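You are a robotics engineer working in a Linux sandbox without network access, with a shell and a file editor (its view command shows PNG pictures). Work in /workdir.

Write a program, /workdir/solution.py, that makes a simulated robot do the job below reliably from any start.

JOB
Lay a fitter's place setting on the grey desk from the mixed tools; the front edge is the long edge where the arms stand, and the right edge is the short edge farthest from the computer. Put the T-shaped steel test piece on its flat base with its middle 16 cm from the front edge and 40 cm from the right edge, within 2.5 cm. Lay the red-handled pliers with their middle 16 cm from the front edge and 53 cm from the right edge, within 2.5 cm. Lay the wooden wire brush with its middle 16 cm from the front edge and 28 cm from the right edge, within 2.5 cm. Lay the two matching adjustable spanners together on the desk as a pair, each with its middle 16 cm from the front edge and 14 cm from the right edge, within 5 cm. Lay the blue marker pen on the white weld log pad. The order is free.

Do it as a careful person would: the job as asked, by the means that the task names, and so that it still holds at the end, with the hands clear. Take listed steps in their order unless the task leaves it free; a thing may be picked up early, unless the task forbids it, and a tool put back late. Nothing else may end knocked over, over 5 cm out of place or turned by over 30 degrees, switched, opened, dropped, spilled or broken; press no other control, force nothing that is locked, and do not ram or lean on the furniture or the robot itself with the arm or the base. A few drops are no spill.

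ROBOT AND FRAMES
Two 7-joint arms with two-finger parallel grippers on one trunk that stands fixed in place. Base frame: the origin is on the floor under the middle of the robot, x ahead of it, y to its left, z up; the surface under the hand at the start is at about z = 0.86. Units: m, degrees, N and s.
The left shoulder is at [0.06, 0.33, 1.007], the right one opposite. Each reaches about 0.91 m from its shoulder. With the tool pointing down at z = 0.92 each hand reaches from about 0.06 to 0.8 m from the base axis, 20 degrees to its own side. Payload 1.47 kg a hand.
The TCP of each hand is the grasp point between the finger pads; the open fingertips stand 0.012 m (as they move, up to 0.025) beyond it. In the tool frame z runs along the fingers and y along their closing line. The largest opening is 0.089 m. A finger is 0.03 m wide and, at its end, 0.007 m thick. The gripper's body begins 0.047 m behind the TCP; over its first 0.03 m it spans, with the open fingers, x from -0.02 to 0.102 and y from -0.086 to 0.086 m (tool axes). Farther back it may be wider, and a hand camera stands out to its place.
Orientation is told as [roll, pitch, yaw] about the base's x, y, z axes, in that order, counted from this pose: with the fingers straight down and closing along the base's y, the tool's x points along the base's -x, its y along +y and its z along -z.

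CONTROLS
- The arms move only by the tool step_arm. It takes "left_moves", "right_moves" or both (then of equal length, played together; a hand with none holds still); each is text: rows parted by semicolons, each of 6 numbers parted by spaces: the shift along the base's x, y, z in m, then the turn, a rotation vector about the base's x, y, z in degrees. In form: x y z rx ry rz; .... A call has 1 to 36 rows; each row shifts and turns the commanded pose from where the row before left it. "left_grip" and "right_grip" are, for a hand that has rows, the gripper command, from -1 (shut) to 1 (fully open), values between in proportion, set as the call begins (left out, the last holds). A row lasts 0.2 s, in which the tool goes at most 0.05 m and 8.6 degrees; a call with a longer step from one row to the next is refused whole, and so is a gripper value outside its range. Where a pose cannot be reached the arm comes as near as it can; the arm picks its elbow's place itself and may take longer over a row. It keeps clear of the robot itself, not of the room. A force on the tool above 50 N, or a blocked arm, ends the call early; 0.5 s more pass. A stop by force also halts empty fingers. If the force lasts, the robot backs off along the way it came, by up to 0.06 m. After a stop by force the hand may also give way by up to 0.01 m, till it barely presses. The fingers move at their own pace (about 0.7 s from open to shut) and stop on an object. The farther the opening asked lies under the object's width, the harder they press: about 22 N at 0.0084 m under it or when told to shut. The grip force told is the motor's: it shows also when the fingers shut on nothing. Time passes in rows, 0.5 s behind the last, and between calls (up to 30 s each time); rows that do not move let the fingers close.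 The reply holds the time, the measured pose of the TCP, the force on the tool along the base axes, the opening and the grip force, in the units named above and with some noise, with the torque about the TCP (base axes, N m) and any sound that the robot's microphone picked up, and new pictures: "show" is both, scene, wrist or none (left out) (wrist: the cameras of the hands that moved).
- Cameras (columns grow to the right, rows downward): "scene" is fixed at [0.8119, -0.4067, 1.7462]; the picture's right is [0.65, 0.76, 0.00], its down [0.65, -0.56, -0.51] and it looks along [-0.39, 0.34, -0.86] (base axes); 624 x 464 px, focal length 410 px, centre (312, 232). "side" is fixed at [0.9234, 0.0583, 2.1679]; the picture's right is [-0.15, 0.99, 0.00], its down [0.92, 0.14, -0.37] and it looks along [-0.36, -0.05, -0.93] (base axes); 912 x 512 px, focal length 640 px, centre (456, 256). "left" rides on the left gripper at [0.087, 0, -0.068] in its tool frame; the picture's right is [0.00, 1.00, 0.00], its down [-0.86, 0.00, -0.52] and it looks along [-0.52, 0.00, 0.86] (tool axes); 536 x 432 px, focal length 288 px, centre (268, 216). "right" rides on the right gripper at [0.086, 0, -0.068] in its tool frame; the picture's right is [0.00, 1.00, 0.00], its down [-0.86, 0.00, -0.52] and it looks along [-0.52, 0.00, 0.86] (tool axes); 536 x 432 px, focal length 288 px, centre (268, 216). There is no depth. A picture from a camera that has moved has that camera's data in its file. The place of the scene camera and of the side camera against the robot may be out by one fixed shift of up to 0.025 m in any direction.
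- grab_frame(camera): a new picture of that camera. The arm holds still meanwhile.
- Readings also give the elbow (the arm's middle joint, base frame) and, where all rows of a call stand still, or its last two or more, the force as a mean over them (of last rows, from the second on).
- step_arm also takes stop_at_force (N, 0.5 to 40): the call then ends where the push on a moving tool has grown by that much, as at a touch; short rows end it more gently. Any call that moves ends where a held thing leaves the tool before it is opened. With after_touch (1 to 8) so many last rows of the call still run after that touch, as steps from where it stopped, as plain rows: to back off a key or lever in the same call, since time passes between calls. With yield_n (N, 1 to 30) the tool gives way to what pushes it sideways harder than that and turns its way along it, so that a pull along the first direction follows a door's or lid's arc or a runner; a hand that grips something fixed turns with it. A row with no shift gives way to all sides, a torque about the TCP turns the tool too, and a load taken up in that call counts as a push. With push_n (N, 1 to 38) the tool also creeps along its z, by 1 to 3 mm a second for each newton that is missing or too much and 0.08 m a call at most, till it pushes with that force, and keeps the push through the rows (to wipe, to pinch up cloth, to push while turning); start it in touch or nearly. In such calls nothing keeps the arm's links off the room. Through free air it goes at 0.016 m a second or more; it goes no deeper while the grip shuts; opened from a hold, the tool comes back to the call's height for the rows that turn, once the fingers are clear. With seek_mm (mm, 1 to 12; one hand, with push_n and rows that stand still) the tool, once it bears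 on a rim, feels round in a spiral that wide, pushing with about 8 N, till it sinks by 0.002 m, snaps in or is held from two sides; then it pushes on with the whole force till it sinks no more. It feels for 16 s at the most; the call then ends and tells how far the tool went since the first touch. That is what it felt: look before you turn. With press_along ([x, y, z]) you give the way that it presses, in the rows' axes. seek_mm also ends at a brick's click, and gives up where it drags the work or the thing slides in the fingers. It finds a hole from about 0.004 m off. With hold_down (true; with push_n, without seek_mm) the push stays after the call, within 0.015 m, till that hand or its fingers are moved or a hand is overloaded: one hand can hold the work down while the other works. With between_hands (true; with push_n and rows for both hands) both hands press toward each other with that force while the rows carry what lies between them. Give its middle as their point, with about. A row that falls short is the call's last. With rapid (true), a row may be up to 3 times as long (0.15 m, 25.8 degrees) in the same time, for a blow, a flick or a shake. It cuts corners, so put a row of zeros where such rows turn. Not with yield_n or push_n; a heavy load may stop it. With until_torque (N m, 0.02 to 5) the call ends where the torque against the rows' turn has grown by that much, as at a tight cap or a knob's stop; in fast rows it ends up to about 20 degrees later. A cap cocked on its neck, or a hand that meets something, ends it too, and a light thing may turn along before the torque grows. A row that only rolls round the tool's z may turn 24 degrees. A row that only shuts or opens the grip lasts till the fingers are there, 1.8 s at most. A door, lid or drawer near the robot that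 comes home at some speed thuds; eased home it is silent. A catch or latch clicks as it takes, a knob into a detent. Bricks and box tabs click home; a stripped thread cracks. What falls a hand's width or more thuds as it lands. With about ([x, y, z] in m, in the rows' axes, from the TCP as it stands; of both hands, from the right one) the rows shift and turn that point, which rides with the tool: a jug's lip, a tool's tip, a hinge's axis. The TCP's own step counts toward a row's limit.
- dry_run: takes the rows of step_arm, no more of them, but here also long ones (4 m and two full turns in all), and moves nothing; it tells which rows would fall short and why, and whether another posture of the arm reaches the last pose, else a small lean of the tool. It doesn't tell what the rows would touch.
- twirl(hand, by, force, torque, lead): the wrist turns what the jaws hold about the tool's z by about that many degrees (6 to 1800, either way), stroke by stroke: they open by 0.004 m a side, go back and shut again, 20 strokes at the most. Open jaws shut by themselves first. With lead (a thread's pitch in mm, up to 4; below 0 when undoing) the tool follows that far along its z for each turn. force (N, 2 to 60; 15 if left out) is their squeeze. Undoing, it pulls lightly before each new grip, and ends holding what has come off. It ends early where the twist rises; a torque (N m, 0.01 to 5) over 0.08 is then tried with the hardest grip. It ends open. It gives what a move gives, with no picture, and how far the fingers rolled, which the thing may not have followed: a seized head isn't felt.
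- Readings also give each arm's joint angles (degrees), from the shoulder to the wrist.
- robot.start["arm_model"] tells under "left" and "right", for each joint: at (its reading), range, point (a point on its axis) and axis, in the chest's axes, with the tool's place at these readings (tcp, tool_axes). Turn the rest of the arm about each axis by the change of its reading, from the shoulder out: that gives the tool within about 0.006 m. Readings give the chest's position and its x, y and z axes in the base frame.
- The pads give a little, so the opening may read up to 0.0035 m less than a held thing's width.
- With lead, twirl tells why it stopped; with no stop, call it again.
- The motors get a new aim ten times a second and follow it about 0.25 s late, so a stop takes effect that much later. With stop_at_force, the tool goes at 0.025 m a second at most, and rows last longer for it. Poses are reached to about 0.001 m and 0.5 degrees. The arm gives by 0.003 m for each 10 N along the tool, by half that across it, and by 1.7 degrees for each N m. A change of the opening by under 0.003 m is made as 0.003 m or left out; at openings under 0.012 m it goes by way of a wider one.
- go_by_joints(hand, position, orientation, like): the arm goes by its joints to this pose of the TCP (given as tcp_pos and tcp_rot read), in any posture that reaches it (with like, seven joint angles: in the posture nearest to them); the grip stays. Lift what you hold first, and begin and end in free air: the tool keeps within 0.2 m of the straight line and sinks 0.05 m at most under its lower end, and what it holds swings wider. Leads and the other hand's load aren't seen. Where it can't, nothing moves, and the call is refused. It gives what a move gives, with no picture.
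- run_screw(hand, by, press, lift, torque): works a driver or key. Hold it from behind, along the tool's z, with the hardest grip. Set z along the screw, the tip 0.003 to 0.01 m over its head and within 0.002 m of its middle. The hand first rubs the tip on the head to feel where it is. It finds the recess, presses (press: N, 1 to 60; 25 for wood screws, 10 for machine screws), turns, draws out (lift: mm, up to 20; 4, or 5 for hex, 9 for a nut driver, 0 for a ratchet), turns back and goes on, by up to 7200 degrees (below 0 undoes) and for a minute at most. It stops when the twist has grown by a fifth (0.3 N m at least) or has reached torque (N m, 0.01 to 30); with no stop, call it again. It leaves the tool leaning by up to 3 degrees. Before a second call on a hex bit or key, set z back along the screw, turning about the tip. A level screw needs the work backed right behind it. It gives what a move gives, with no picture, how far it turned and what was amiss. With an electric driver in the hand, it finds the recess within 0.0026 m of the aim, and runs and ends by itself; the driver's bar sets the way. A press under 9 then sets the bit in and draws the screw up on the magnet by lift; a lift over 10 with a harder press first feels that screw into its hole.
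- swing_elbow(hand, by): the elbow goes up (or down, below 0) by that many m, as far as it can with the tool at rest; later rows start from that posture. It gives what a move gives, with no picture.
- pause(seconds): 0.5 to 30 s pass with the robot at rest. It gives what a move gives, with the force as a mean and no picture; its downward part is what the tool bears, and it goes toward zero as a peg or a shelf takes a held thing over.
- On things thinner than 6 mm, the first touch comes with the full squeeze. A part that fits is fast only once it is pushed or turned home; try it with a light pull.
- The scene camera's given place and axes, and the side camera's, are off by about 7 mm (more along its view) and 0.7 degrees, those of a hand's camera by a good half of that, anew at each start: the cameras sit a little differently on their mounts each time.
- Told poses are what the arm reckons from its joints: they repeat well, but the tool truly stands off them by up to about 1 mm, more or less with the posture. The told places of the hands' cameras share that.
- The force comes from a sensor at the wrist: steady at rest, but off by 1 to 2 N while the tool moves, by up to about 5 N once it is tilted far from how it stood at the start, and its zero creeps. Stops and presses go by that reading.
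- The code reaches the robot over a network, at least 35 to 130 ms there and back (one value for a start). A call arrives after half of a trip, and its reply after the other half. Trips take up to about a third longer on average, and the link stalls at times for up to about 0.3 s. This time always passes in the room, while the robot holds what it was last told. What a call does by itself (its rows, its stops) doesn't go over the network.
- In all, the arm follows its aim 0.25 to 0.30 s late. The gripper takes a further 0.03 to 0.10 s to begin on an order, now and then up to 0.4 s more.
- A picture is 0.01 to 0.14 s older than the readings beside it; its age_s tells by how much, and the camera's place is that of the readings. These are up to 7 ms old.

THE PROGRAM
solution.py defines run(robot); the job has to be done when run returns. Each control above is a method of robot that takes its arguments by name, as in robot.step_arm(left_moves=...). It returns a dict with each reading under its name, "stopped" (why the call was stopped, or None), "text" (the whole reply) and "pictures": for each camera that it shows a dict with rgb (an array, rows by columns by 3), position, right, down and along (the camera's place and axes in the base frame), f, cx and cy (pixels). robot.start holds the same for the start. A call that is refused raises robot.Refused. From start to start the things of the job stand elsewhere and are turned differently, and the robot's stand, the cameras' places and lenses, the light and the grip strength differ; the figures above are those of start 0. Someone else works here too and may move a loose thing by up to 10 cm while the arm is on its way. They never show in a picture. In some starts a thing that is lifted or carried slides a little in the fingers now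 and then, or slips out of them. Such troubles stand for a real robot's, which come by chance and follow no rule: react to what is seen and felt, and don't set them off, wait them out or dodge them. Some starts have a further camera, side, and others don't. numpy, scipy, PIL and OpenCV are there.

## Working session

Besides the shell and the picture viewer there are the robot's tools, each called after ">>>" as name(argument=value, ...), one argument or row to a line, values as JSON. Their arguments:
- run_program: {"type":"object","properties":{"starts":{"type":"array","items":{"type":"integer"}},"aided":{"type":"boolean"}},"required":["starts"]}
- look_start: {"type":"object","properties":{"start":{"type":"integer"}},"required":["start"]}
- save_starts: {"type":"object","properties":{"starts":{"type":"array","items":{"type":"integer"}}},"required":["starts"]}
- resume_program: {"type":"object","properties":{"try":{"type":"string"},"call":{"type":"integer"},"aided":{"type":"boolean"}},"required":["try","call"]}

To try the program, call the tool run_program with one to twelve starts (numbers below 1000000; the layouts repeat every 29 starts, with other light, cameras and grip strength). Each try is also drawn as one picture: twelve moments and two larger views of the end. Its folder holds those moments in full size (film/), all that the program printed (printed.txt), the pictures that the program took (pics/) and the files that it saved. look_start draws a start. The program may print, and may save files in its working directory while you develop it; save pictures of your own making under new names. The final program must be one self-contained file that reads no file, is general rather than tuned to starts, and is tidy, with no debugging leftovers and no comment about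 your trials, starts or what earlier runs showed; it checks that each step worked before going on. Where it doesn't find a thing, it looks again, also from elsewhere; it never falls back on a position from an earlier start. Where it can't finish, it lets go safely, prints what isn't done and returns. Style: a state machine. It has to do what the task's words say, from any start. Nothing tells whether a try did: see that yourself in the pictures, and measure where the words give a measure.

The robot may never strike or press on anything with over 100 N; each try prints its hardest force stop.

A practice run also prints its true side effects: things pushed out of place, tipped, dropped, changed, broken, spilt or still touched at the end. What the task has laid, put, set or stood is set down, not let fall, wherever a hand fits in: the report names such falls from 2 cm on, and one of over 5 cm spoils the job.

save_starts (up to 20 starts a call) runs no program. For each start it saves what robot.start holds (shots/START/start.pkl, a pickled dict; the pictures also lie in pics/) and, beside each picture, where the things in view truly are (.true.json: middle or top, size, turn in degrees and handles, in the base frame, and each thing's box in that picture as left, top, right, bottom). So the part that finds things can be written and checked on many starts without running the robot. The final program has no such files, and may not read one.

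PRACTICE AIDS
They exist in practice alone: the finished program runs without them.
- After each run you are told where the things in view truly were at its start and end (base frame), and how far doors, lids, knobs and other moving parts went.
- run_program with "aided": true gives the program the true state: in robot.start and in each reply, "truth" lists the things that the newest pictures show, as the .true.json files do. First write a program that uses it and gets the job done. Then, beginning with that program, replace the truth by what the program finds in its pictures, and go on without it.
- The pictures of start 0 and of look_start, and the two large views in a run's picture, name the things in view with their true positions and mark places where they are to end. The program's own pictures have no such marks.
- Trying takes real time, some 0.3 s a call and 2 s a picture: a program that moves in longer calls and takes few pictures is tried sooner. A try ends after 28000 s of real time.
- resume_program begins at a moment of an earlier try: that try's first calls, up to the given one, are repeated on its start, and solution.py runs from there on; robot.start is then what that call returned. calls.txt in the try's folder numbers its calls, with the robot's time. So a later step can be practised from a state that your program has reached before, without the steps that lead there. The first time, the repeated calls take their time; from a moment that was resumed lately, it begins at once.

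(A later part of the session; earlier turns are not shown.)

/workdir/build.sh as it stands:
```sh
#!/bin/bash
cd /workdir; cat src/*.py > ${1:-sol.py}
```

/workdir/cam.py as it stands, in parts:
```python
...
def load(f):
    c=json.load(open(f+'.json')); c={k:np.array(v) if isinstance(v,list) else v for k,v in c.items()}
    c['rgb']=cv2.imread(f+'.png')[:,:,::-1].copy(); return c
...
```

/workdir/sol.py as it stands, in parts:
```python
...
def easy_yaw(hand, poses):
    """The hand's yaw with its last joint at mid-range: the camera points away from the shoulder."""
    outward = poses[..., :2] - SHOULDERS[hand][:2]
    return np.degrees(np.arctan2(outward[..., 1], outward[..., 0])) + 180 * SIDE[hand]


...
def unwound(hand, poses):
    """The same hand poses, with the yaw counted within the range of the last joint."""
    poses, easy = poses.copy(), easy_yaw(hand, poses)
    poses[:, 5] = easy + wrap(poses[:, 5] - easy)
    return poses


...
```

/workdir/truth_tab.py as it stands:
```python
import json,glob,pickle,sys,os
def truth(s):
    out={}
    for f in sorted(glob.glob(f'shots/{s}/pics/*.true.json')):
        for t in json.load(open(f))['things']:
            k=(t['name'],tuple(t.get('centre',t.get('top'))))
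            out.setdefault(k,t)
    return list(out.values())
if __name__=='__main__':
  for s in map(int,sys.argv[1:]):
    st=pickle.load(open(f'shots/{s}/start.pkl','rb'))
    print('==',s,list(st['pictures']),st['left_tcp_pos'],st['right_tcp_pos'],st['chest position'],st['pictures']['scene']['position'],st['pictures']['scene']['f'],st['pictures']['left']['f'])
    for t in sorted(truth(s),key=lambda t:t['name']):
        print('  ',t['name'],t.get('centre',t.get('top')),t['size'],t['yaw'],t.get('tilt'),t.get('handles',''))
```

```bash
cd /workdir && cat src/c_kinds.py src/d_find.py
```

```text
# ---------------------------------------------------------------------------------------------
# What the things look like. Shapes are in mm, with x along the thing and its middle at 0.

@dataclass
class Cue:
    """Points of a thing, at a height over the desk, where a layer of the views should answer."""
    layer: str
    height: float
    points: np.ndarray
    normals: np.ndarray
    weight: float
    least: float

    def expected(self, yaws):
        if not self.layer.endswith("edge"):
            return np.ones(np.shape(yaws) + (len(self.points), 1))
        angles = 2 * np.radians(self.normals + np.asarray(yaws)[..., None])
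        return np.stack([np.cos(angles), np.sin(angles)], -1)


def along_lines(lines, spacing):
    points, normals = [], []
    for line in lines:
        for a, b in zip(np.array(line[:-1], float), np.array(line[1:], float)):
            count = max(1, round(np.linalg.norm(b - a) / spacing))
            points += [a + (b - a) * (i + 0.5) / count for i in range(count)]
            normals += [np.degrees(np.arctan2(*(b - a)[::-1])) + 90] * count
    return np.array(points) / 1000, np.array(normals)


def trace(layer, height, lines, weight, least, spacing=5):
    return Cue(layer, height / 1000, *along_lines(lines, spacing), weight, least)


def mirrored(line):
    return [(x, -y) for x, y in line]


def both_sides(*lines):
    return [*lines, *map(mirrored, lines)]


def box(x0, x1, y0, y1):
    return [(x0, y0), (x1, y0), (x1, y1), (x0, y1), (x0, y0)]


@dataclass(eq=False)
class Kind:
    """looks: the cues of each way that it can lie. blocks: (x0, x1, y0, y1, height) of its bulk.
    grip: where it is taken, across y. width: its width there. tips: the fingertips' height."""
    name: str
    looks: list
    blocks: list
    count: int = 1
    grip: tuple = (0, 0)
    width: float = 0
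    tips: float = 0
    period: int = 360

    def __post_init__(self):
        self.blocks, self.grip = np.array(self.blocks) / 1000, np.array(self.grip) / 1000
        self.width, self.tips = self.width / 1000, self.tips / 1000

    @property
    def height(self):
        return self.blocks[:, 4].max()

    @property
    def coloured(self):
        return any(cue.layer in ("red", "wood", "blue") for cue in self.looks[0])

    def footprint(self, margin=0.0, spacing=0.012):
        def spread(low, high):
            count = int((high - low + 2 * margin) / spacing) + 2
            return np.linspace(low - margin, high + margin, count)
        return np.concatenate([lattice(spread(x0, x1), spread(y0, y1))
                               for x0, x1, y0, y1, _ in self.blocks])


def spanner_cues(flip):
    handle = [[(38, 12), (20, 10), (-10, 9), (-60, 10), (-94, 11), (-102, 7), (-104, 1), (-102, -5),
               (-94, -9), (-60, -8), (-10, -8.5), (20, -10), (38, -12)]]
    head = [[(48, -14), (39, 0), (38, 12), (44, 22), (54, 25), (70, 27), (88, 21), (100, 12),
             (105, 2), (76, 10)],
            [(72, -3), (98, -12), (94, -21), (82, -28), (70, -26), (64, -21), (50, -16)]]
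    jaws = [[(50, 8), (95, 8)], [(50, -4), (95, -4)], [(60, -15), (90, -15)]]
    handle, head, jaws = ([flip(line) for line in lines] for lines in (handle, head, jaws))
    return [trace("inner edge", 8, handle, 0.55, 0.22), trace("inner edge", 12, head, 0.45, 0.15, 4),
            trace("busy", 14, jaws, 0.15, 0.3, 7), trace("grey", 10, [[(-90, 0), (90, 0)]], 0.1, 0.6, 9)]


SPANNER = Kind(
    "adjustable spanner", [spanner_cues(list), spanner_cues(mirrored)],
    [(-104, 40, -11, 11, 11), (40, 104, -28, 28, 16)], count=2, grip=(15, 0), width=22, tips=2)

PLIERS = Kind(
    "pliers",
    [[trace("edge", 8, both_sides([(14, 6), (0, 9), (-20, 12), (-50, 15), (-83, 14), (-86, 20),
                                 (-83, 26), (-50, 27), (-20, 26), (0, 24), (16, 20), (14, 6)],
                                [(17, 16), (34, 10), (45, 12), (68, 12), (86, 6), (86, 0)]),
          0.7, 0.3),
      trace("red", 10, both_sides([(-80, 20), (-50, 21), (-20, 19), (11, 14)]), 0.3, 0.6, 7)]],
    [(-87, 18, -28, 28, 16), (18, 87, -15, 15, 16)], grip=(8, 0), width=49, tips=2)

BRUSH = Kind(
    "wire brush",
    [[trace("edge", 34, both_sides([(-133, 0), (-130, 7), (-122, 10.5), (-80, 11), (-20, 9), (-5, 11),
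                                  (10, 15), (115, 15), (127, 10), (133, 0)]), 0.7, 0.3),
      trace("wood", 38, [[(-115, 0), (125, 0)], *both_sides([(15, 9), (115, 9)])], 0.3, 0.5, 7)]],
    [(-133, 133, -15, 15, 40)], grip=(35, 0), width=30, tips=14)

MARKER = Kind(
    "marker pen",
    [[trace("edge", 9, [box(-67, 67, -9, 9), [(-59, -9), (-59, 9)], [(20, -9), (20, 9)]], 0.6, 0.3),
      trace("blue", 14, both_sides([(24, 2), (63, 2)]), 0.3, 0.5, 7),
      trace("grey", 14, both_sides([(-54, 3), (15, 3)]), 0.1, 0.5, 7),
      trace("inner edge", 9, [box(-67, 67, -9, 9)], 0.1, 0.35, 7)]],
    [(-68, 68, -10, 10, 19)], width=18, tips=2)

TEST_PIECE = Kind(
    "steel test piece",
    [[trace("inner edge", 5, both_sides([(-60, 35), (60, 35)]), 0.3, 0.15),
      trace("inner edge", 5, [[(-60, -35), (-60, 35)], [(60, -35), (60, 35)]], 0.3, 0.2, 4),
      trace("inner edge", 45, [box(-60, 60, 2, 8)], 0.4, 0.15),
      trace("yellow", 6, [[(-48, -20), (-30, -20)], [(-46, -27), (-28, -27)]], 0.15, 0),
      trace("grey", 6, [[(-50, 20), (50, 20)], [(-20, -20), (50, -20)]], 0.1, 0.6, 9)]],
    [(-60, 60, -35, 35, 7), (-60, 60, 1, 9, 45)], grip=(0, 5), width=6, tips=16)

PAD = Kind(
    "weld log pad",
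    [[trace("edge", 12, [box(-105, 105, -75, 75)], 1.0, 0.6, 8),
      trace("white", 12, [box(-97, 97, -67, 67)], 0.2, 0, 12)]],
    [(-105, 105, -75, 75, 12)], period=180)

PLAIN_SPANNER = Kind(
    "plain spanner",
    [[trace("inner edge", 5, both_sides([(-66, 6), (30, 6), (60, 8)]), 0.5, 0.25),
      trace("inner edge", 5, both_sides([(-87, 0), (-84, 7), (-77, 10), (-70, 8)],
                                      [(60, 8), (66, 13), (75, 15), (85, 11)],
                                      [(85, 7), (71, 6), (69, 0)]), 0.5, 0.2, 3),
      trace("grey", 5, [[(-60, 0), (60, 0)]], 0.1, 0.6, 9)]],
    [(-87, 60, -9, 9, 9), (60, 87, -15, 15, 9)])

HEX_KEY = Kind(
    "hex key",
    [[trace("inner edge", 3, [[(-47, -18), (43, -18), (47, -14), (47, 18)],
                            [(-47, -13), (40, -13), (42, -11), (42, 18)]], 1.0, 0.45, 4),
      trace("dark", 3, [[(-44, -15.5), (45, -15.5), (45, 14)]], 0.2, 0.4)]],
    [(-47, 47, -18, -13, 5), (42, 47, -18, 18, 5)])

TOOLS = (PLIERS, BRUSH, MARKER, SPANNER, TEST_PIECE)
NEEDED = (PAD, *TOOLS)
KINDS = (*NEEDED, PLAIN_SPANNER, HEX_KEY)
PAD_HEIGHT = 0.012

# The desk's own frame begins at its front right corner: x from the front, y from the right edge.
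DESK_OUTLINE = [trace("edge", 0, [box(1, 1000 * DESK_DEPTH - 1, 2, 1000 * DESK_WIDTH - 1)], 1, 0.3, 9)]


# ---------------------------------------------------------------------------------------------
# Finding things in the views

@dataclass(eq=False)
class Thing:
    """A thing as seen; floor is the height over the desk of what it lies on."""
    kind: Kind
    pose: np.ndarray
    score: float = 0.0
    floor: float = 0.0

    def height_at(self, points, margin=0.0):
        own, height = to_own(self.pose, points), 0.0
        for x0, x1, y0, y1, top in self.kind.blocks:
            inside = ((np.abs(own[..., 0] - (x0 + x1) / 2) <= (x1 - x0) / 2 + margin)
                      & (np.abs(own[..., 1] - (y0 + y1) / 2) <= (y1 - y0) / 2 + margin))
            height = np.maximum(height, inside * (self.floor + top))
        return height

    def share_on(self, other, margin=0.0):
        """Which share of this thing's footprint lies within the other's."""
        return np.mean(other.height_at(to_base(self.pose, self.kind.footprint()), margin) > 0)


def cue_answers(views, cues, poses, floor=0.0):
    """How well each cue answers at each pose, and which share of it is seen."""
    answers, shares = [], []
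    for cue in cues:
        points = at_height(to_base(poses, cue.points), DESK_Z + floor + cue.height)
        values, seen = blend(views, cue.layer, points)
        total = (values * cue.expected(poses[:, 2])).sum((1, 2))
        answers.append(total / np.maximum(seen.sum(1), 0.5 * len(cue.points)))
        shares.append(seen.mean(1))
    return np.array(answers), np.array(shares)


def share_seen(views, thing):
    points = to_base(thing.pose, thing.kind.footprint())
    return blend(views, "grey", at_height(points, DESK_Z + thing.floor))[1].mean()


def refine(views, cues, pose, floor=0.0, step=(0.002, 0.002, 1.5)):
    """The best pose near the given one and its score, which is 0 unless every cue bears it out."""
    views = [view for view in views if cue_answers([view], cues[:2], pose[None], floor)[1].any()]
    if not views:
        return pose, 0.0
    weights = np.array([cue.weight for cue in cues])
    pose = climb(lambda poses, _: weights @ cue_answers(views, cues, poses, floor)[0],
                 pose, step, 4)
    answers = cue_answers(views, cues, pose[None], floor)[0][:, 0]
    return pose, (weights @ answers) * all(a >= cue.least for a, cue in zip(answers, cues))


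def propose(views, cues, low, high, yaws, count, floor=0.0, cell=0.004):
    """Likely poses with their origin between low and high, from top views of the layers."""
    turned = [to_base(np.c_[0 * yaws, 0 * yaws, yaws], cue.points) for cue in cues]
    corners = np.concatenate([points.reshape(-1, 2) for points in turned])
    first, size = corners.min(0), np.round(np.ptp(corners, axis=0) / cell).astype(int) + 1
    shape = np.ceil((high - low) / cell).astype(int) + 1
    halves = np.moveaxis(np.indices(2 * (shape + size - 1)), 0, -1) * cell / 2 + low + first
    scores = np.zeros((len(yaws), *shape), np.float32)
    for cue, points in zip(cues, turned):
        top_view = blend(views, cue.layer, at_height(halves, DESK_Z + floor + cue.height))[0]
        top_view = np.atleast_3d(cv2.GaussianBlur(top_view.astype(np.float32), (0, 0), 0.8))
        top_view = np.ascontiguousarray(top_view[::2, ::2])
        indices = np.round((points - first) / cell).astype(int)
        for score, index, expected in zip(scores, indices, cue.expected(yaws)):
            pattern = np.zeros((*size, top_view.shape[2]), np.float32)
            np.add.at(pattern, tuple(index.T), expected * cue.weight / len(index))
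            score += cv2.matchTemplate(top_view, pattern, cv2.TM_CCORR)
    poses = []
    for _ in range(count):
        turn, row, column = np.unravel_index(np.argmax(scores), scores.shape)
        poses.append(np.r_[low + cell * np.array([row, column]), yaws[turn]])
        alike = np.abs(wrap(yaws - yaws[turn])) < 25
        scores[alike, max(0, row - 15):row + 16, max(0, column - 15):column + 16] = -1
    return poses


def best_fit(views, kind, pose, floor):
    """The thing of this kind that lies at about this pose, or None."""
    fits = [Thing(kind, *refine(views, cues, pose, floor), floor) for cues in kind.looks]
    for turned_over in fits[1:]:
        turned_over.score *= 0.9
    best = max(fits, key=lambda fit: fit.score)
    return best if best.score > 0 else None


def find(views, kind, middle, half_size, known, desk):
    """The things of a kind within half_size of a point, best first, that no known thing explains."""
    pads = [thing for thing in known if thing.kind is PAD]
    areas = [(np.asarray(middle), np.asarray(half_size), 0.0)]
    if kind is MARKER:
        areas += [(pad.pose[:2], 0.11, PAD_HEIGHT) for pad in pads
                  if np.all(np.abs(pad.pose[:2] - middle) < np.add(half_size, 0.11))]
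    yaws, fits = np.arange(0.0, kind.period, 5), []
    for centre, half, floor in areas:
        for pose in propose(views, kind.looks[0], centre - half, centre + half, yaws,
                            2 + 3 * kind.count, floor):
            on_pad = any(pad.height_at(pose[:2]) > 0 for pad in pads)
            if over_desk(desk, pose[:2], 0.0) and not (floor and not on_pad):
                fits.append(best_fit(views, kind, pose, PAD_HEIGHT * on_pad))
    found = []
    for fit in sorted(filter(None, fits), key=lambda fit: -fit.score):
        others = [thing for thing in known + found if not (thing.kind is PAD and kind.coloured)]
        if all(fit.share_on(other, 0.012) < 0.5 for other in others):
            found.append(fit)
    return found


def find_all(views, desk):
    middle = to_base(desk, [DESK_DEPTH / 2, DESK_WIDTH / 2])[0]
    half_size = np.abs(to_base(desk, lattice([0, DESK_DEPTH], [0, DESK_WIDTH])) - middle).max(0)
    things = []
    for kind in KINDS:
        things += find(views, kind, middle, half_size, things, desk)[:kind.count]
    return things


def find_desk(views):
    """The flat pose of the desk's front right corner, or None."""
    rough = propose(views, DESK_OUTLINE, np.array([0.05, -0.7]), np.array([0.5, -0.15]),
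                    np.arange(-12.0, 12.5, 1.0), 3)
    fits = [refine(views, DESK_OUTLINE, pose, step=(0.002, 0.002, 0.3)) for pose in rough]
    pose, score = max(fits, key=lambda fit: fit[1])
    return pose if score > 0 else None
```

```bash
cd /workdir && cat src/e_places.py src/f_plan.py t_plan.py explore_lib.py
```

```text
# ---------------------------------------------------------------------------------------------
# Where the things belong

FROM_FRONT = 0.16
FROM_RIGHT = {PLIERS: 0.53, TEST_PIECE: 0.40, BRUSH: 0.28, SPANNER: 0.14}
ALLOWED = {PLIERS: 0.025, TEST_PIECE: 0.025, BRUSH: 0.025, SPANNER: 0.05}
PAIR_SPACING = 0.064


@dataclass
class Goal:
    pose: np.ndarray
    cost: float
    floor: float = 0.0


class Scene:
    """The desk and the things on it, as last seen."""

    def __init__(self, desk, things):
        self.desk, self.things = desk, things

    def all_of(self, *kinds):
        return [thing for thing in self.things if thing.kind in kinds]

    def missing(self):
        return [kind for kind in NEEDED if len(self.all_of(kind)) < kind.count]

    def on_desk(self, from_front, from_right, yaw=0.0):
        return np.r_[to_base(self.desk, [from_front, from_right])[0], self.desk[2] + yaw]

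    def off_place(self, thing):
        place = self.on_desk(FROM_FRONT, FROM_RIGHT[thing.kind])
        return np.linalg.norm(thing.pose[:2] - place[:2])

    def in_place(self, thing, reserve=0.01):
        """Whether a tool lies as asked, with a reserve for the error of sight."""
        if thing.kind is MARKER:
            ends = to_base(thing.pose, [(-0.068, 0), (0.068, 0)])
            return any(np.all(pad.height_at(ends, 0.01 - reserve) > 0) for pad in self.all_of(PAD))
        alone = all(thing.share_on(other) < 0.04 for other in self.things if other is not thing)
        return alone and self.off_place(thing) <= ALLOWED[thing.kind] - reserve

    def out_of_place(self, reserve=0.01):
        return [thing for thing in self.all_of(*TOOLS) if not self.in_place(thing, reserve)]

    def goals(self, thing):
        """The poses at which a tool may end, the neatest the cheapest."""
        if thing.kind is MARKER:
            return [Goal(np.r_[to_base(pad.pose, [along, 0])[0], pad.pose[2] + yaw],
                         3 * abs(along) + 0.003 * abs(wrap(yaw, 180)), PAD_HEIGHT)
                    for pad in self.all_of(PAD) for along in (0, -0.025, 0.025)
                    for yaw in range(0, 360, 15) if abs(wrap(yaw, 180)) <= 45]
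        sides, yaws = [(0, 0)], [(0, 0), (180, 0)]
        if thing.kind is TEST_PIECE:
            yaws += [(90, 0.3), (270, 0.3)]
        if thing.kind is SPANNER:
            sides = [(-PAIR_SPACING / 2, 0), (PAIR_SPACING / 2, 0.1)]
            for mate in self.all_of(SPANNER):
                if mate is not thing and self.in_place(mate):
                    turn = mate.pose[2] - self.desk[2]
                    yaws = [(yaw, 1.5 * (abs(wrap(yaw - turn)) > 90)) for yaw, _ in yaws]
        shifts = [(0, 0), (0, -0.006), (0, 0.006), (-0.01, 0), (0.01, 0)]
        return [Goal(self.on_desk(FROM_FRONT + dx, FROM_RIGHT[thing.kind] + side + dy, yaw),
                     side_cost + yaw_cost + 60 * np.hypot(dx, dy))
                for side, side_cost in sides for yaw, yaw_cost in yaws for dx, dy in shifts]

    def halts(self, thing):
        """Free spots in easy reach, where a tool can be set down and taken anew."""
        goals = self.goals(thing)
        if not goals:
            return []
        goal = min(goals, key=lambda goal: goal.cost)
        period = 360 if thing.kind is SPANNER else 180
        shoulder = SHOULDERS["left" if goal.pose[1] > 0 else "right"]
        others = [other for other in self.things if other is not thing]
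        others += [Thing(other.kind, place.pose) for other in self.out_of_place()
                   if other.kind is not thing.kind for place in self.goals(other)[:1]]
        relief, halts = Relief(others, self.desk, 0.035), []
        for x, y, yaw in lattice(np.arange(0.12, 0.5, 0.06), np.arange(0.12, 0.72, 0.06),
                                 np.arange(0, 360, 30)):
            pose = self.on_desk(x, y, yaw)
            points = to_base(pose, thing.kind.footprint())
            turn = abs(wrap(pose[2] - goal.pose[2], period))
            if (0.3 < np.linalg.norm(pose[:2] - shoulder[:2]) < 0.6 and turn <= 120
                    and over_desk(self.desk, points, 0.02).all() and not relief.at(points).any()):
                way = np.linalg.norm(pose[:2] - goal.pose[:2]) + np.linalg.norm(pose[:2] - thing.pose[:2])
                halts.append(Goal(pose, 0.8 + 0.5 * way + 0.001 * turn))
        return halts


class Relief:
    """A map of the heights over the desk, with every thing grown by a margin.

    What lies more than a little beyond the far edge or the front edge counts as a wall."""
    CELL = 0.004

    def __init__(self, things, desk, margin):
        self.first = desk[:2] - 0.3
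        cells = np.moveaxis(np.indices((325, 360)), 0, -1) * self.CELL + self.first
        from_front = to_own(desk, cells)[..., 0]
        self.heights = 1.0 * ((from_front < -0.09) | (from_front > DESK_DEPTH + 0.045))
        for thing in things:
            row, column = np.maximum(0, ((thing.pose[:2] - self.first) / self.CELL).astype(int) - 45)
            near = np.s_[row:row + 91, column:column + 91]
            self.heights[near] = np.maximum(self.heights[near], thing.height_at(cells[near], margin))

    def at(self, points):
        index = np.round((points[..., :2] - self.first) / self.CELL).astype(int)
        index = np.clip(index, 0, np.array(self.heights.shape) - 1)
        return self.heights[index[..., 0], index[..., 1]]


# ---------------------------------------------------------------------------------------------
# Planning a move: the hand, its grip on the thing, the goal and the route

SHOULDERS = {hand: np.array([0.06, 0.33 * SIDE[hand], 1.007]) for hand in HANDS}
WRIST_BEHIND_TCP, WRIST_ASIDE = 0.247, 0.076
SPAN_LIMITS = (0.15, 0.643)
TWIST_LIMIT = 168
FINGER_PLAY = 0.009
HOVER = 0.09
LEAST_LIFT = 0.028


def wrist_span(hand, poses):
    """The distance from the shoulder to the wrist at hand poses (n, 6)."""
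    along = tool_axes(poses[:, 3:])[..., 2]
    to_shoulder = SHOULDERS[hand] - poses[:, :3] + WRIST_BEHIND_TCP * along
    axial = (to_shoulder * along).sum(-1)
    return np.hypot(axial, np.sqrt((to_shoulder ** 2).sum(-1) - axial ** 2) - WRIST_ASIDE)


def easy_yaw(hand, poses):
    """The hand's yaw with its last joint at mid-range: the camera points away from the shoulder."""
    outward = poses[..., :2] - SHOULDERS[hand][:2]
    return np.degrees(np.arctan2(outward[..., 1], outward[..., 0])) + 180 * SIDE[hand]


def strain(hand, poses):
    """A cost for working near the limits of the arm; infinite beyond them."""
    span, twist = wrist_span(hand, poses), np.abs(poses[:, 5] - easy_yaw(hand, poses))
    cost = (8 * np.maximum(0, span - 0.62) + 4 * np.maximum(0, 0.22 - span)
            + 0.008 * np.maximum(0, twist - 125))
    within = (span > SPAN_LIMITS[0]) & (span < SPAN_LIMITS[1]) & (twist < TWIST_LIMIT)
    return np.where(within, cost, np.inf)


def hand_outline(opening):
    """Points on the fingers, the palm and the camera, in the tool frame."""
    tip, points = tip_length(opening), []
    for behind_tip, thickness in ((0, 0.008), (0.018, 0.011), (0.033, 0.028), (0.05, 0.042)):
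        across = opening / 2 + np.linspace(0, thickness, 3)
        points.append(lattice([-0.014, 0, 0.014], np.r_[across, -across], [tip - behind_tip]))
    points.append(lattice(np.linspace(-0.02, 0.102, 7), np.linspace(-0.04, 0.04, 5), [-0.047]))
    points.append(lattice([-0.045, 0.115], np.linspace(-0.05, 0.05, 5), [-0.077]))
    return np.concatenate(points)


def grips_for(kind):
    """Hand poses in the thing's frame (z over its floor) and their costs.

    The hand leans to reach far or near things; its lowest corner then sets its height."""
    shifts = (0, -0.015, -0.035) if kind is SPANNER else (0, -0.015, 0.015)
    shift, roll, pitch, flip = lattice(shifts, [0, -4, 4, -8, 8, -12, 12, -17, 17, -22, 22],
                                       [-14, -7, 0, 7, 14, 21, 28, 35, 42], [0, 180]).T
    axes = tool_axes(np.c_[roll, pitch, flip])
    corners = np.concatenate([lattice([-0.0135, 0.0135], [-w / 2 - 0.007, w / 2 + 0.007], [tip_length(w)])
                              for w in (kind.width, kind.width + 2 * FINGER_PLAY)])
    depth = -(axes[:, 2] @ corners.T).min(1)
    bite = min(0.01, (kind.height - kind.tips) / 3)
    contact = np.c_[-0.009 * np.clip(pitch / 15, -1, 1), 0 * pitch, 0 * pitch + 0.025 - bite]
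    place = kind.grip + np.c_[shift, 0 * shift] - np.einsum("nij,nj->ni", axes, contact)[:, :2]
    costs = 15 * np.abs(shift) + 0.02 * np.abs(roll) + 0.0005 * roll ** 2 + 0.006 * np.abs(pitch)
    return np.c_[place, kind.tips + depth, roll, pitch, flip], costs


def hand_poses(grips, poses, floor):
    """Hand poses for grips (n, 6) on a thing at flat poses (n, 3) or (3,)."""
    grips, poses = np.broadcast_arrays(np.atleast_2d(grips), np.c_[np.atleast_2d(poses)][:, [0, 1, 2] * 2])
    cos, sin = np.cos(np.radians(poses[:, 2])), np.sin(np.radians(poses[:, 2]))
    return grips + np.c_[poses[:, 0] + (cos - 1) * grips[:, 0] - sin * grips[:, 1],
                         poses[:, 1] + sin * grips[:, 0] + (cos - 1) * grips[:, 1],
                         0 * cos + DESK_Z + floor, 0 * cos, 0 * cos, poses[:, 2]]


def unwound(hand, poses):
    """The same hand poses, with the yaw counted within the range of the last joint."""
    poses, easy = poses.copy(), easy_yaw(hand, poses)
    poses[:, 5] = easy + wrap(poses[:, 5] - easy)
    return poses


def backed_off(poses, distance):
    """Hand poses drawn back along the fingers."""
    return poses - distance * np.concatenate([tool_axes(poses[..., 3:])[..., 2], 0 * poses[..., 3:]], -1)


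def raised(poses, height):
    return poses + np.array([0, 0, height, 0, 0, 0])


@dataclass
class Plan:
    """pick and place are hand poses; route holds the hand poses in between, with the thing lifted."""
    thing: Thing
    hand: str
    grip: np.ndarray
    goal: Goal
    pick: np.ndarray
    place: np.ndarray
    cost: float
    route: list = field(default_factory=list)

    @property
    def opening(self):
        return self.thing.kind.width + 2 * FINGER_PLAY

    def clear_of(self, pose):
        """The hand pose from which the fingers slide onto the thing."""
        return backed_off(pose, self.thing.kind.height - self.thing.kind.tips + 0.012)

    def hover_over(self, pose):
        """The hand pose from which the camera sees the whole thing, drawn in if need be."""
        hover = backed_off(pose, HOVER)
        inward = SHOULDERS[self.hand][:2] - hover[:2]
        excess = max(0.0, wrist_span(self.hand, hover[None])[0] - 0.63)
        hover[:2] += 1.1 * excess * inward / np.linalg.norm(inward)
        return hover

    def follow(self, thing):
        """Aim at the thing where it has just been seen."""
        pick = hand_poses(self.grip, thing.pose, thing.floor)[0]
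        pick[5] = self.pick[5] + wrap(pick[5] - self.pick[5])
        self.route[0] = np.r_[pick[:2], self.route[0][2], pick[3:]]
        self.thing, self.pick = thing, pick


class Planner:
    """Plans the move of one thing among the others."""

    def __init__(self, scene, thing):
        self.scene, self.thing = scene, thing
        others = [other for other in scene.things if other is not thing]
        self.tight, self.wide = (Relief(others, scene.desk, margin) for margin in (0.002, 0.01))
        self.grips, self.costs = grips_for(thing.kind)
        outline = hand_outline(thing.kind.width + 2 * FINGER_PLAY)
        self.outlines = self.grips[:, None, :3] + outline @ tool_axes(self.grips[:, 3:]).transpose(0, 2, 1)

    def rate(self, hand, chosen, pose, floor):
        """The hand poses of the chosen grips on the thing at a pose, and what they cost there."""
        poses = unwound(hand, hand_poses(self.grips[chosen], pose, floor))
        costs = np.maximum(strain(hand, poses), strain(hand, raised(poses, LEAST_LIFT)))
        reached = np.isfinite(costs)
        outlines = self.outlines[chosen[reached]]
        points = to_base(pose, outlines[..., :2].reshape(-1, 2)).reshape(outlines[..., :2].shape)
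        heights = outlines[..., 2] + floor + 0.001
        costs[reached] += np.where((self.tight.at(points) > heights).any(1), np.inf,
                                   0.3 * (self.wide.at(points) > heights).any(1))
        return poses, costs

    def options(self, goals, hand_costs):
        """The best grip of either hand for each goal that is free, the cheapest first."""
        thing, plans = self.thing, []
        footprint = thing.kind.footprint(spacing=0.006)
        goals = [goal for goal in goals
                 if self.tight.at(to_base(goal.pose, footprint)).max() <= goal.floor]
        for hand in HANDS:
            picks, costs = self.rate(hand, np.arange(len(self.grips)), thing.pose, thing.floor)
            costs += self.costs + hand_costs[hand]
            chosen = np.argsort(costs)[:min(150, np.isfinite(costs).sum())]
            for goal in goals if len(chosen) else []:
                places, totals = self.rate(hand, chosen, goal.pose, goal.floor)
                totals += costs[chosen] + goal.cost + 0.001 * np.abs(places[:, 5] - picks[chosen, 5])
                for flip in (0, 180):
                    best = np.argmin(np.where(self.grips[chosen, 5] == flip, totals, np.inf))
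                    if np.isfinite(totals[best]) and self.grips[chosen[best], 5] == flip:
                        plans.append(Plan(thing, hand, self.grips[chosen[best]], goal,
                                          picks[chosen[best]], places[best], totals[best]))
        return sorted(plans, key=lambda plan: plan.cost)

    def add_route(self, plan):
        """Give the plan the route that keeps the thing lowest and least over other things."""
        kind, desk = self.thing.kind, self.scene.desk
        bulk = hand_outline(kind.width) @ tool_axes(plan.grip[3:]).T + plan.grip[:3]
        points = np.r_[at_height(kind.footprint(spacing=0.015), 0.0), bulk[bulk[:, 2] < 0.05][::2]]
        flat = to_own(plan.grip[[0, 1, 5]], points[:, :2])
        start, end = plan.pick[[0, 1, 5]], plan.place[[0, 1, 5]]
        vias = to_base(desk, lattice(np.arange(0.08, 0.62, 0.06), np.arange(0.08, 0.78, 0.06)))
        vias = np.r_[vias, np.linspace(start[:2], end[:2], 7)]
        detours = np.linalg.norm(vias - start[:2], axis=1) + np.linalg.norm(vias - end[:2], axis=1)
        middle, best = (start[2] + end[2]) / 2, np.inf
        for via, detour in zip(vias[np.argsort(detours)], np.sort(detours)):
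            if detour >= best:
                break
            for yaws in ((middle, middle), (start[2],) * 2, (end[2],) * 2, (start[2], end[2])):
                corners = np.array([start, [*via, yaws[0]], [*via, yaws[1]], end])
                path = in_steps(corners, np.array([0.02, 0.02, 8]))
                swept = to_base(path, flat)
                under = self.wide.at(swept)
                lift = max(LEAST_LIFT + self.thing.floor, (under - points[:, 2]).max() + 0.018)
                over = (under > points[:, 2] + max(self.thing.floor, plan.goal.floor)).any(1).sum()
                off_desk = (~over_desk(desk, path[:, :2], 0.03)).sum()
                cost = (detour + 12 * (lift - LEAST_LIFT) + 0.02 * (over + off_desk)
                        + 0.05 * (yaws[0] != yaws[1]))
                if cost < best and lift < 0.2:
                    poses = np.tile(raised(plan.grip, DESK_Z + lift), (len(path) + 4, 1))
                    poses[:, [0, 1, 5]] = np.r_[corners, path]
                    if np.isfinite(strain(plan.hand, poses)).all():
                        best, plan.route = cost, list(poses[:4])
        plan.cost += 0.5 * best
        return plan


def in_steps(corners, step):
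    """The points after the first of a path through corners, at most a step apart."""
    path = [np.linspace(a, b, int(np.ceil(np.max(np.abs(b - a) / step))) + 1)[1:]
            for a, b in zip(corners[:-1], corners[1:])]
    return np.concatenate(path + [corners[-1:]])
import sol,sys,time,numpy as np
from truth_tab import truth
np.set_printoptions(precision=2,suppress=True,linewidth=200)
def scene_of(s):
    T=truth(s); tt=[t for t in T if 'desk' in t['name']][0]['top']; desk=np.r_[np.array(tt[:2])-[.34,.30],0]
    K={k.name.replace('plain ',''):k for k in sol.KINDS}
    th=[sol.Thing(K[t['name']],np.r_[t['centre'][:2],t['yaw']]+([0,.008,0] if t['name']=='pliers' else 0),1) for t in T if t['name'] in K]
    return sol.Scene(desk,th)
if __name__=='__main__':
  for s in map(int,sys.argv[1:]):
    sc=scene_of(s); t=time.time(); out=[]
    for step in range(12):
        todo=sc.out_of_place()
        if not todo: break
        best=[]
        for th in todo:
            P=sol.Planner(sc,th); hc={'left':0,'right':0}
            o=P.options(sc.goals(th),hc)
            if not o or o[0].cost>1.2: o=sorted(o+P.options(sc.halts(th),hc),key=lambda p:p.cost)
            best+=[P.add_route(p) for p in o[:2]]
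        best=[p for p in best if np.isfinite(p.cost)]
        if not best: out.append('STUCK '+str([t.kind.name for t in todo])); break
        p=min(best,key=lambda p:p.cost)
        p.thing.pose=p.goal.pose; p.thing.floor=p.goal.floor
        out.append(f"{p.thing.kind.name[:3]}{p.hand[0].upper()}{'' if sc.in_place(p.thing) else '*'}(r{p.grip[3]:.0f} p{p.grip[4]:.0f} t{p.place[5]-p.pick[5]:.0f} h{(p.route[1][2]-p.grip[2]-.86)*1000:.0f})")
    print(s,round(time.time()-t),' '.join(out))
import numpy as np, pickle
from scipy.spatial.transform import Rotation as Rot
def M(rpy): return Rot.from_euler('xyz',rpy,degrees=True).as_matrix()
class Rig:
    def __init__(s,robot):
        s.robot=robot; s.r=robot.start; s.rpy={h:np.array(robot.start[h+'_tcp_rot'],float) for h in('left','right')}
    def rows(s,h,p,rpy,step=0.045):
        p0=np.array(s.r[h+'_tcp_pos']); a=s.rpy[h]; b=np.array(rpy,float); p=np.array(p,float)
        n=int(max(1,np.ceil(np.linalg.norm(p-p0)/step),np.ceil(np.linalg.norm(b-a)/7.8)))
        A=M(s.r[h+'_tcp_rot']); out=[]
        for i in range(1,n+1):
            B=M(a+(b-a)*i/n); out.append(' '.join('%.5f'%v for v in np.r_[(p-p0)/n,Rot.from_matrix(B@A.T).as_rotvec(degrees=True)])); A=B
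        return ';'.join(out)
    def go(s,h,p,rpy,show=None,grip=None,step=0.045,quiet=False,**k):
        a={h+'_moves':s.rows(h,p,rpy,step)}
        if show: a['show']=show
        if grip is not None: a[h+'_grip']=max(-1,min(1,grip/0.089*2-1))
        r=s.robot.step_arm(**a,**k); s.r=r; s.rpy[h]=np.array(rpy,float)
        if not quiet or r['stopped']: print(h[0],np.round(p,3),rpy,'->',r[h+'_tcp_pos'],r[h+'_tcp_rot'],'J',[round(j) for j in r[h+'_joint angles']],'F',r[h+'_force'],r[h+'_moment'],r[h+'_grip_width'],r[h+'_gripper_force'],(r['stopped'] or '')[:90])
        return r
    def pause(s,h):
        r=s.robot.pause(seconds=0.6); s.r=r
        print('   pause F',r[h+'_force'],r[h+'_moment'],r[h+'_grip_width'],r[h+'_gripper_force'])
```

```bash
cd /workdir && cat truth_tab.py && python3 - <<'E'
import pickle,json,numpy as np
from truth_tab import truth
P=[]
for s in range(40):
    d=pickle.load(open(f'shots/{s}/start.pkl','rb'))
    P.append(np.r_[d['left_tcp_pos'],d['left_tcp_rot'],d['right_tcp_pos'],d['right_tcp_rot']])
P=np.array(P); print(P.min(0).round(2)); print(P.max(0).round(2))
for t in truth(0): print(t)
E
```

```text
import json,glob,pickle,sys,os
def truth(s):
    out={}
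    for f in sorted(glob.glob(f'shots/{s}/pics/*.true.json')):
        for t in json.load(open(f))['things']:
            k=(t['name'],tuple(t.get('centre',t.get('top'))))
            out.setdefault(k,t)
    return list(out.values())
if __name__=='__main__':
  for s in map(int,sys.argv[1:]):
    st=pickle.load(open(f'shots/{s}/start.pkl','rb'))
    print('==',s,list(st['pictures']),st['left_tcp_pos'],st['right_tcp_pos'],st['chest position'],st['pictures']['scene']['position'],st['pictures']['scene']['f'],st['pictures']['left']['f'])
    for t in sorted(truth(s),key=lambda t:t['name']):
        print('  ',t['name'],t.get('centre',t.get('top')),t['size'],t['yaw'],t.get('tilt'),t.get('handles',''))
[ 0.34  0.05  1.06 -0.1  -0.2  -0.2   0.31 -0.27  1.09 -0.1  -0.1  -0.1 ]
[ 0.45  0.67  1.19  0.2   0.1   0.2   0.4  -0.1   1.19  0.3   0.1   0.2 ]
{'name': 'steel test piece', 'centre': [0.319, 0.077, 0.882], 'size': [0.12, 0.07, 0.045], 'yaw': 90.0, 'tilt': 0, 'foot_top_z': [0.86, 0.905], 'box': [115, 47, 253, 122]}
{'name': 'grey desk top', 'top': [0.54, -0.15, 0.86], 'size': [0.6, 0.52], 'yaw': 0.0}
{'name': 'pliers', 'centre': [0.373, 0.174, 0.868], 'size': [0.173, 0.04, 0.016], 'yaw': 0.0, 'tilt': 1, 'foot_top_z': [0.858, 0.877], 'handles': [[0.333, 0.182, 0.867]], 'box': [269, 50, 303, 211]}
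{'name': 'wire brush', 'centre': [0.676, -0.296, 0.88], 'size': [0.266, 0.03, 0.04], 'yaw': 0.0, 'tilt': 0, 'foot_top_z': [0.86, 0.9], 'handles': [[0.6, -0.296, 0.893]], 'box': [0, 321, 36, 382]}
{'name': 'adjustable spanner', 'centre': [0.61, -0.22, 0.868], 'size': [0.208, 0.056, 0.015], 'yaw': 0.0, 'tilt': 0, 'foot_top_z': [0.86, 0.875], 'handles': [[0.573, -0.219, 0.865]], 'box': [0, 236, 63, 340]}
{'name': 'adjustable spanner', 'centre': [0.61, -0.01, 0.868], 'size': [0.208, 0.056, 0.015], 'yaw': 0.0, 'tilt': 0, 'foot_top_z': [0.86, 0.875], 'handles': [[0.573, -0.009, 0.865]], 'box': [141, 235, 187, 340]}
{'name': 'marker pen', 'centre': [0.455, 0.316, 0.869], 'size': [0.135, 0.02, 0.018], 'yaw': 162.0, 'tilt': 0, 'foot_top_z': [0.86, 0.878], 'box': [364, 154, 437, 251]}
{'name': 'weld log pad', 'centre': [0.59, 0.165, 0.866], 'size': [0.21, 0.15, 0.012], 'yaw': -7.0, 'tilt': 0, 'foot_top_z': [0.86, 0.872], 'box': [222, 217, 343, 335]}
{'name': 'spanner', 'centre': [0.64, -0.115, 0.864], 'size': [0.174, 0.03, 0.009], 'yaw': 0.0, 'tilt': 1, 'foot_top_z': [0.858, 0.869], 'handles': [[0.641, -0.116, 0.864]], 'box': [75, 262, 100, 304]}
```

View /workdir/start0/pics/000_side.png

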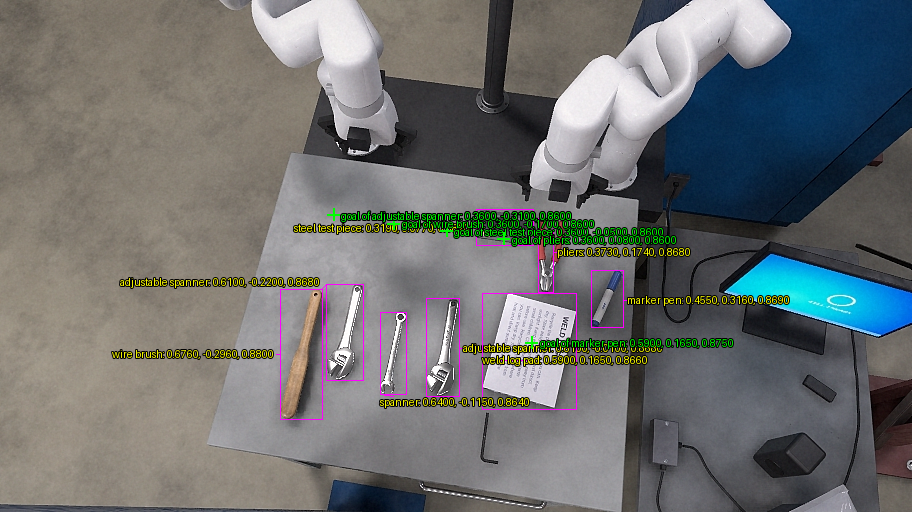

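```bash
cd /workdir && ./build.sh && python3 - <<'E'
import pickle,json,numpy as np,sol
for s in range(40):
    d=pickle.load(open(f'shots/{s}/start.pkl','rb'))
    out=[]
    for h in sol.HANDS:
        p=np.r_[d[h+'_tcp_pos'],d[h+'_tcp_rot']]
        tw=sol.unwound(h,p[None])[0,5]-sol.easy_yaw(h,p)
        out.append(f"{p[:3].round(2)} tw{tw:.0f} J{[round(j) for j in d[h+'_joint angles']]}")
    if s<3 or d['left_tcp_pos'][1]>0.22 or d['right_tcp_pos'][1]<-.25: print(s,*out)
d=pickle.load(open(f'shots/0/start.pkl','rb'))
print([j['range'] for j in d['arm_model']['left']['joints']] if 'joints' in d['arm_model']['left'] else d['arm_model']['left'])
E
```

```text
0 [0.36 0.16 1.12] tw-150 J[63, -27, -24, 115, -11, 90, -138] [ 0.35 -0.18  1.18] tw153 J[70, -31, -27, 107, -14, 101, -137]
1 [0.38 0.11 1.13] tw-145 J[49, -17, -11, 107, -3, 89, -142] [ 0.36 -0.15  1.12] tw149 J[57, -26, -20, 116, -8, 89, -140]
2 [0.37 0.12 1.19] tw-146 J[56, -16, -17, 95, -5, 100, -141] [ 0.36 -0.15  1.09] tw149 J[62, -27, -24, 120, -11, 84, -138]
6 [0.37 0.13 1.12] tw-147 J[53, -21, -16, 111, -6, 89, -141] [ 0.37 -0.27  1.14] tw170 J[76, -44, -38, 114, -26, 102, -139]
13 [0.39 0.05 1.06] tw-139 J[36, -9, 4, 111, 1, 78, -140] [ 0.38 -0.26  1.1 ] tw168 J[74, -44, -40, 121, -26, 95, -139]
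20 [0.39 0.25 1.09] tw-166 J[77, -41, -42, 121, -26, 91, -139] [ 0.37 -0.13  1.09] tw147 J[57, -22, -19, 118, -7, 83, -140]
32 [0.45 0.67 1.06] tw139 J[-29, 8, -13, 93, 2, 80, 138] [ 0.35 -0.17  1.12] tw151 J[68, -31, -28, 117, -14, 91, -136]
34 [0.4  0.24 1.17] tw-165 J[88, -38, -44, 104, -27, 105, -136] [ 0.37 -0.14  1.19] tw148 J[58, -19, -19, 98, -6, 100, -141]
35 [0.37 0.11 1.13] tw-145 J[51, -18, -13, 107, -4, 90, -142] [ 0.39 -0.25  1.12] tw167 J[76, -40, -40, 115, -25, 97, -140]
{'at': [62.75, -27.32, -23.6, 115.11, -10.63, 90.2, -138.53], 'range': [[-175.0, 175.0], [-116.0, 118.0], [-175.0, 175.0], [-3.0, 181.0], [-175.0, 175.0], [-95.0, 178.0], [-175.0, 175.0]], 'point': [[0.06, 0.33, 0.0], [0.06, 0.33, 0.0], [-0.0016, 0.4495, 0.2603], [0.0367, 0.4212, 0.2824], [0.3025, 0.2051, 0.3599], [0.3025, 0.2051, 0.3599], [0.3594, 0.1548, 0.2629]], 'axis': [[0.0, 0.0, -1.0], [0.8891, 0.4578, 0.0], [0.2101, -0.408, -0.8885], [0.6518, 0.7358, -0.1838], [-0.749, 0.6626, -0.0038], [0.6626, 0.749, 0.0008], [-0.0007, -0.0004, 1.0]], 'slides': [False, False, False, False, False, False, False], 'tcp': [0.3595, 0.1549, 0.1131], 'tool_axes': [[-1.0, 0.0004, -0.0007], [0.0004, 1.0, 0.0004], [0.0007, 0.0004, -1.0]]}
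```

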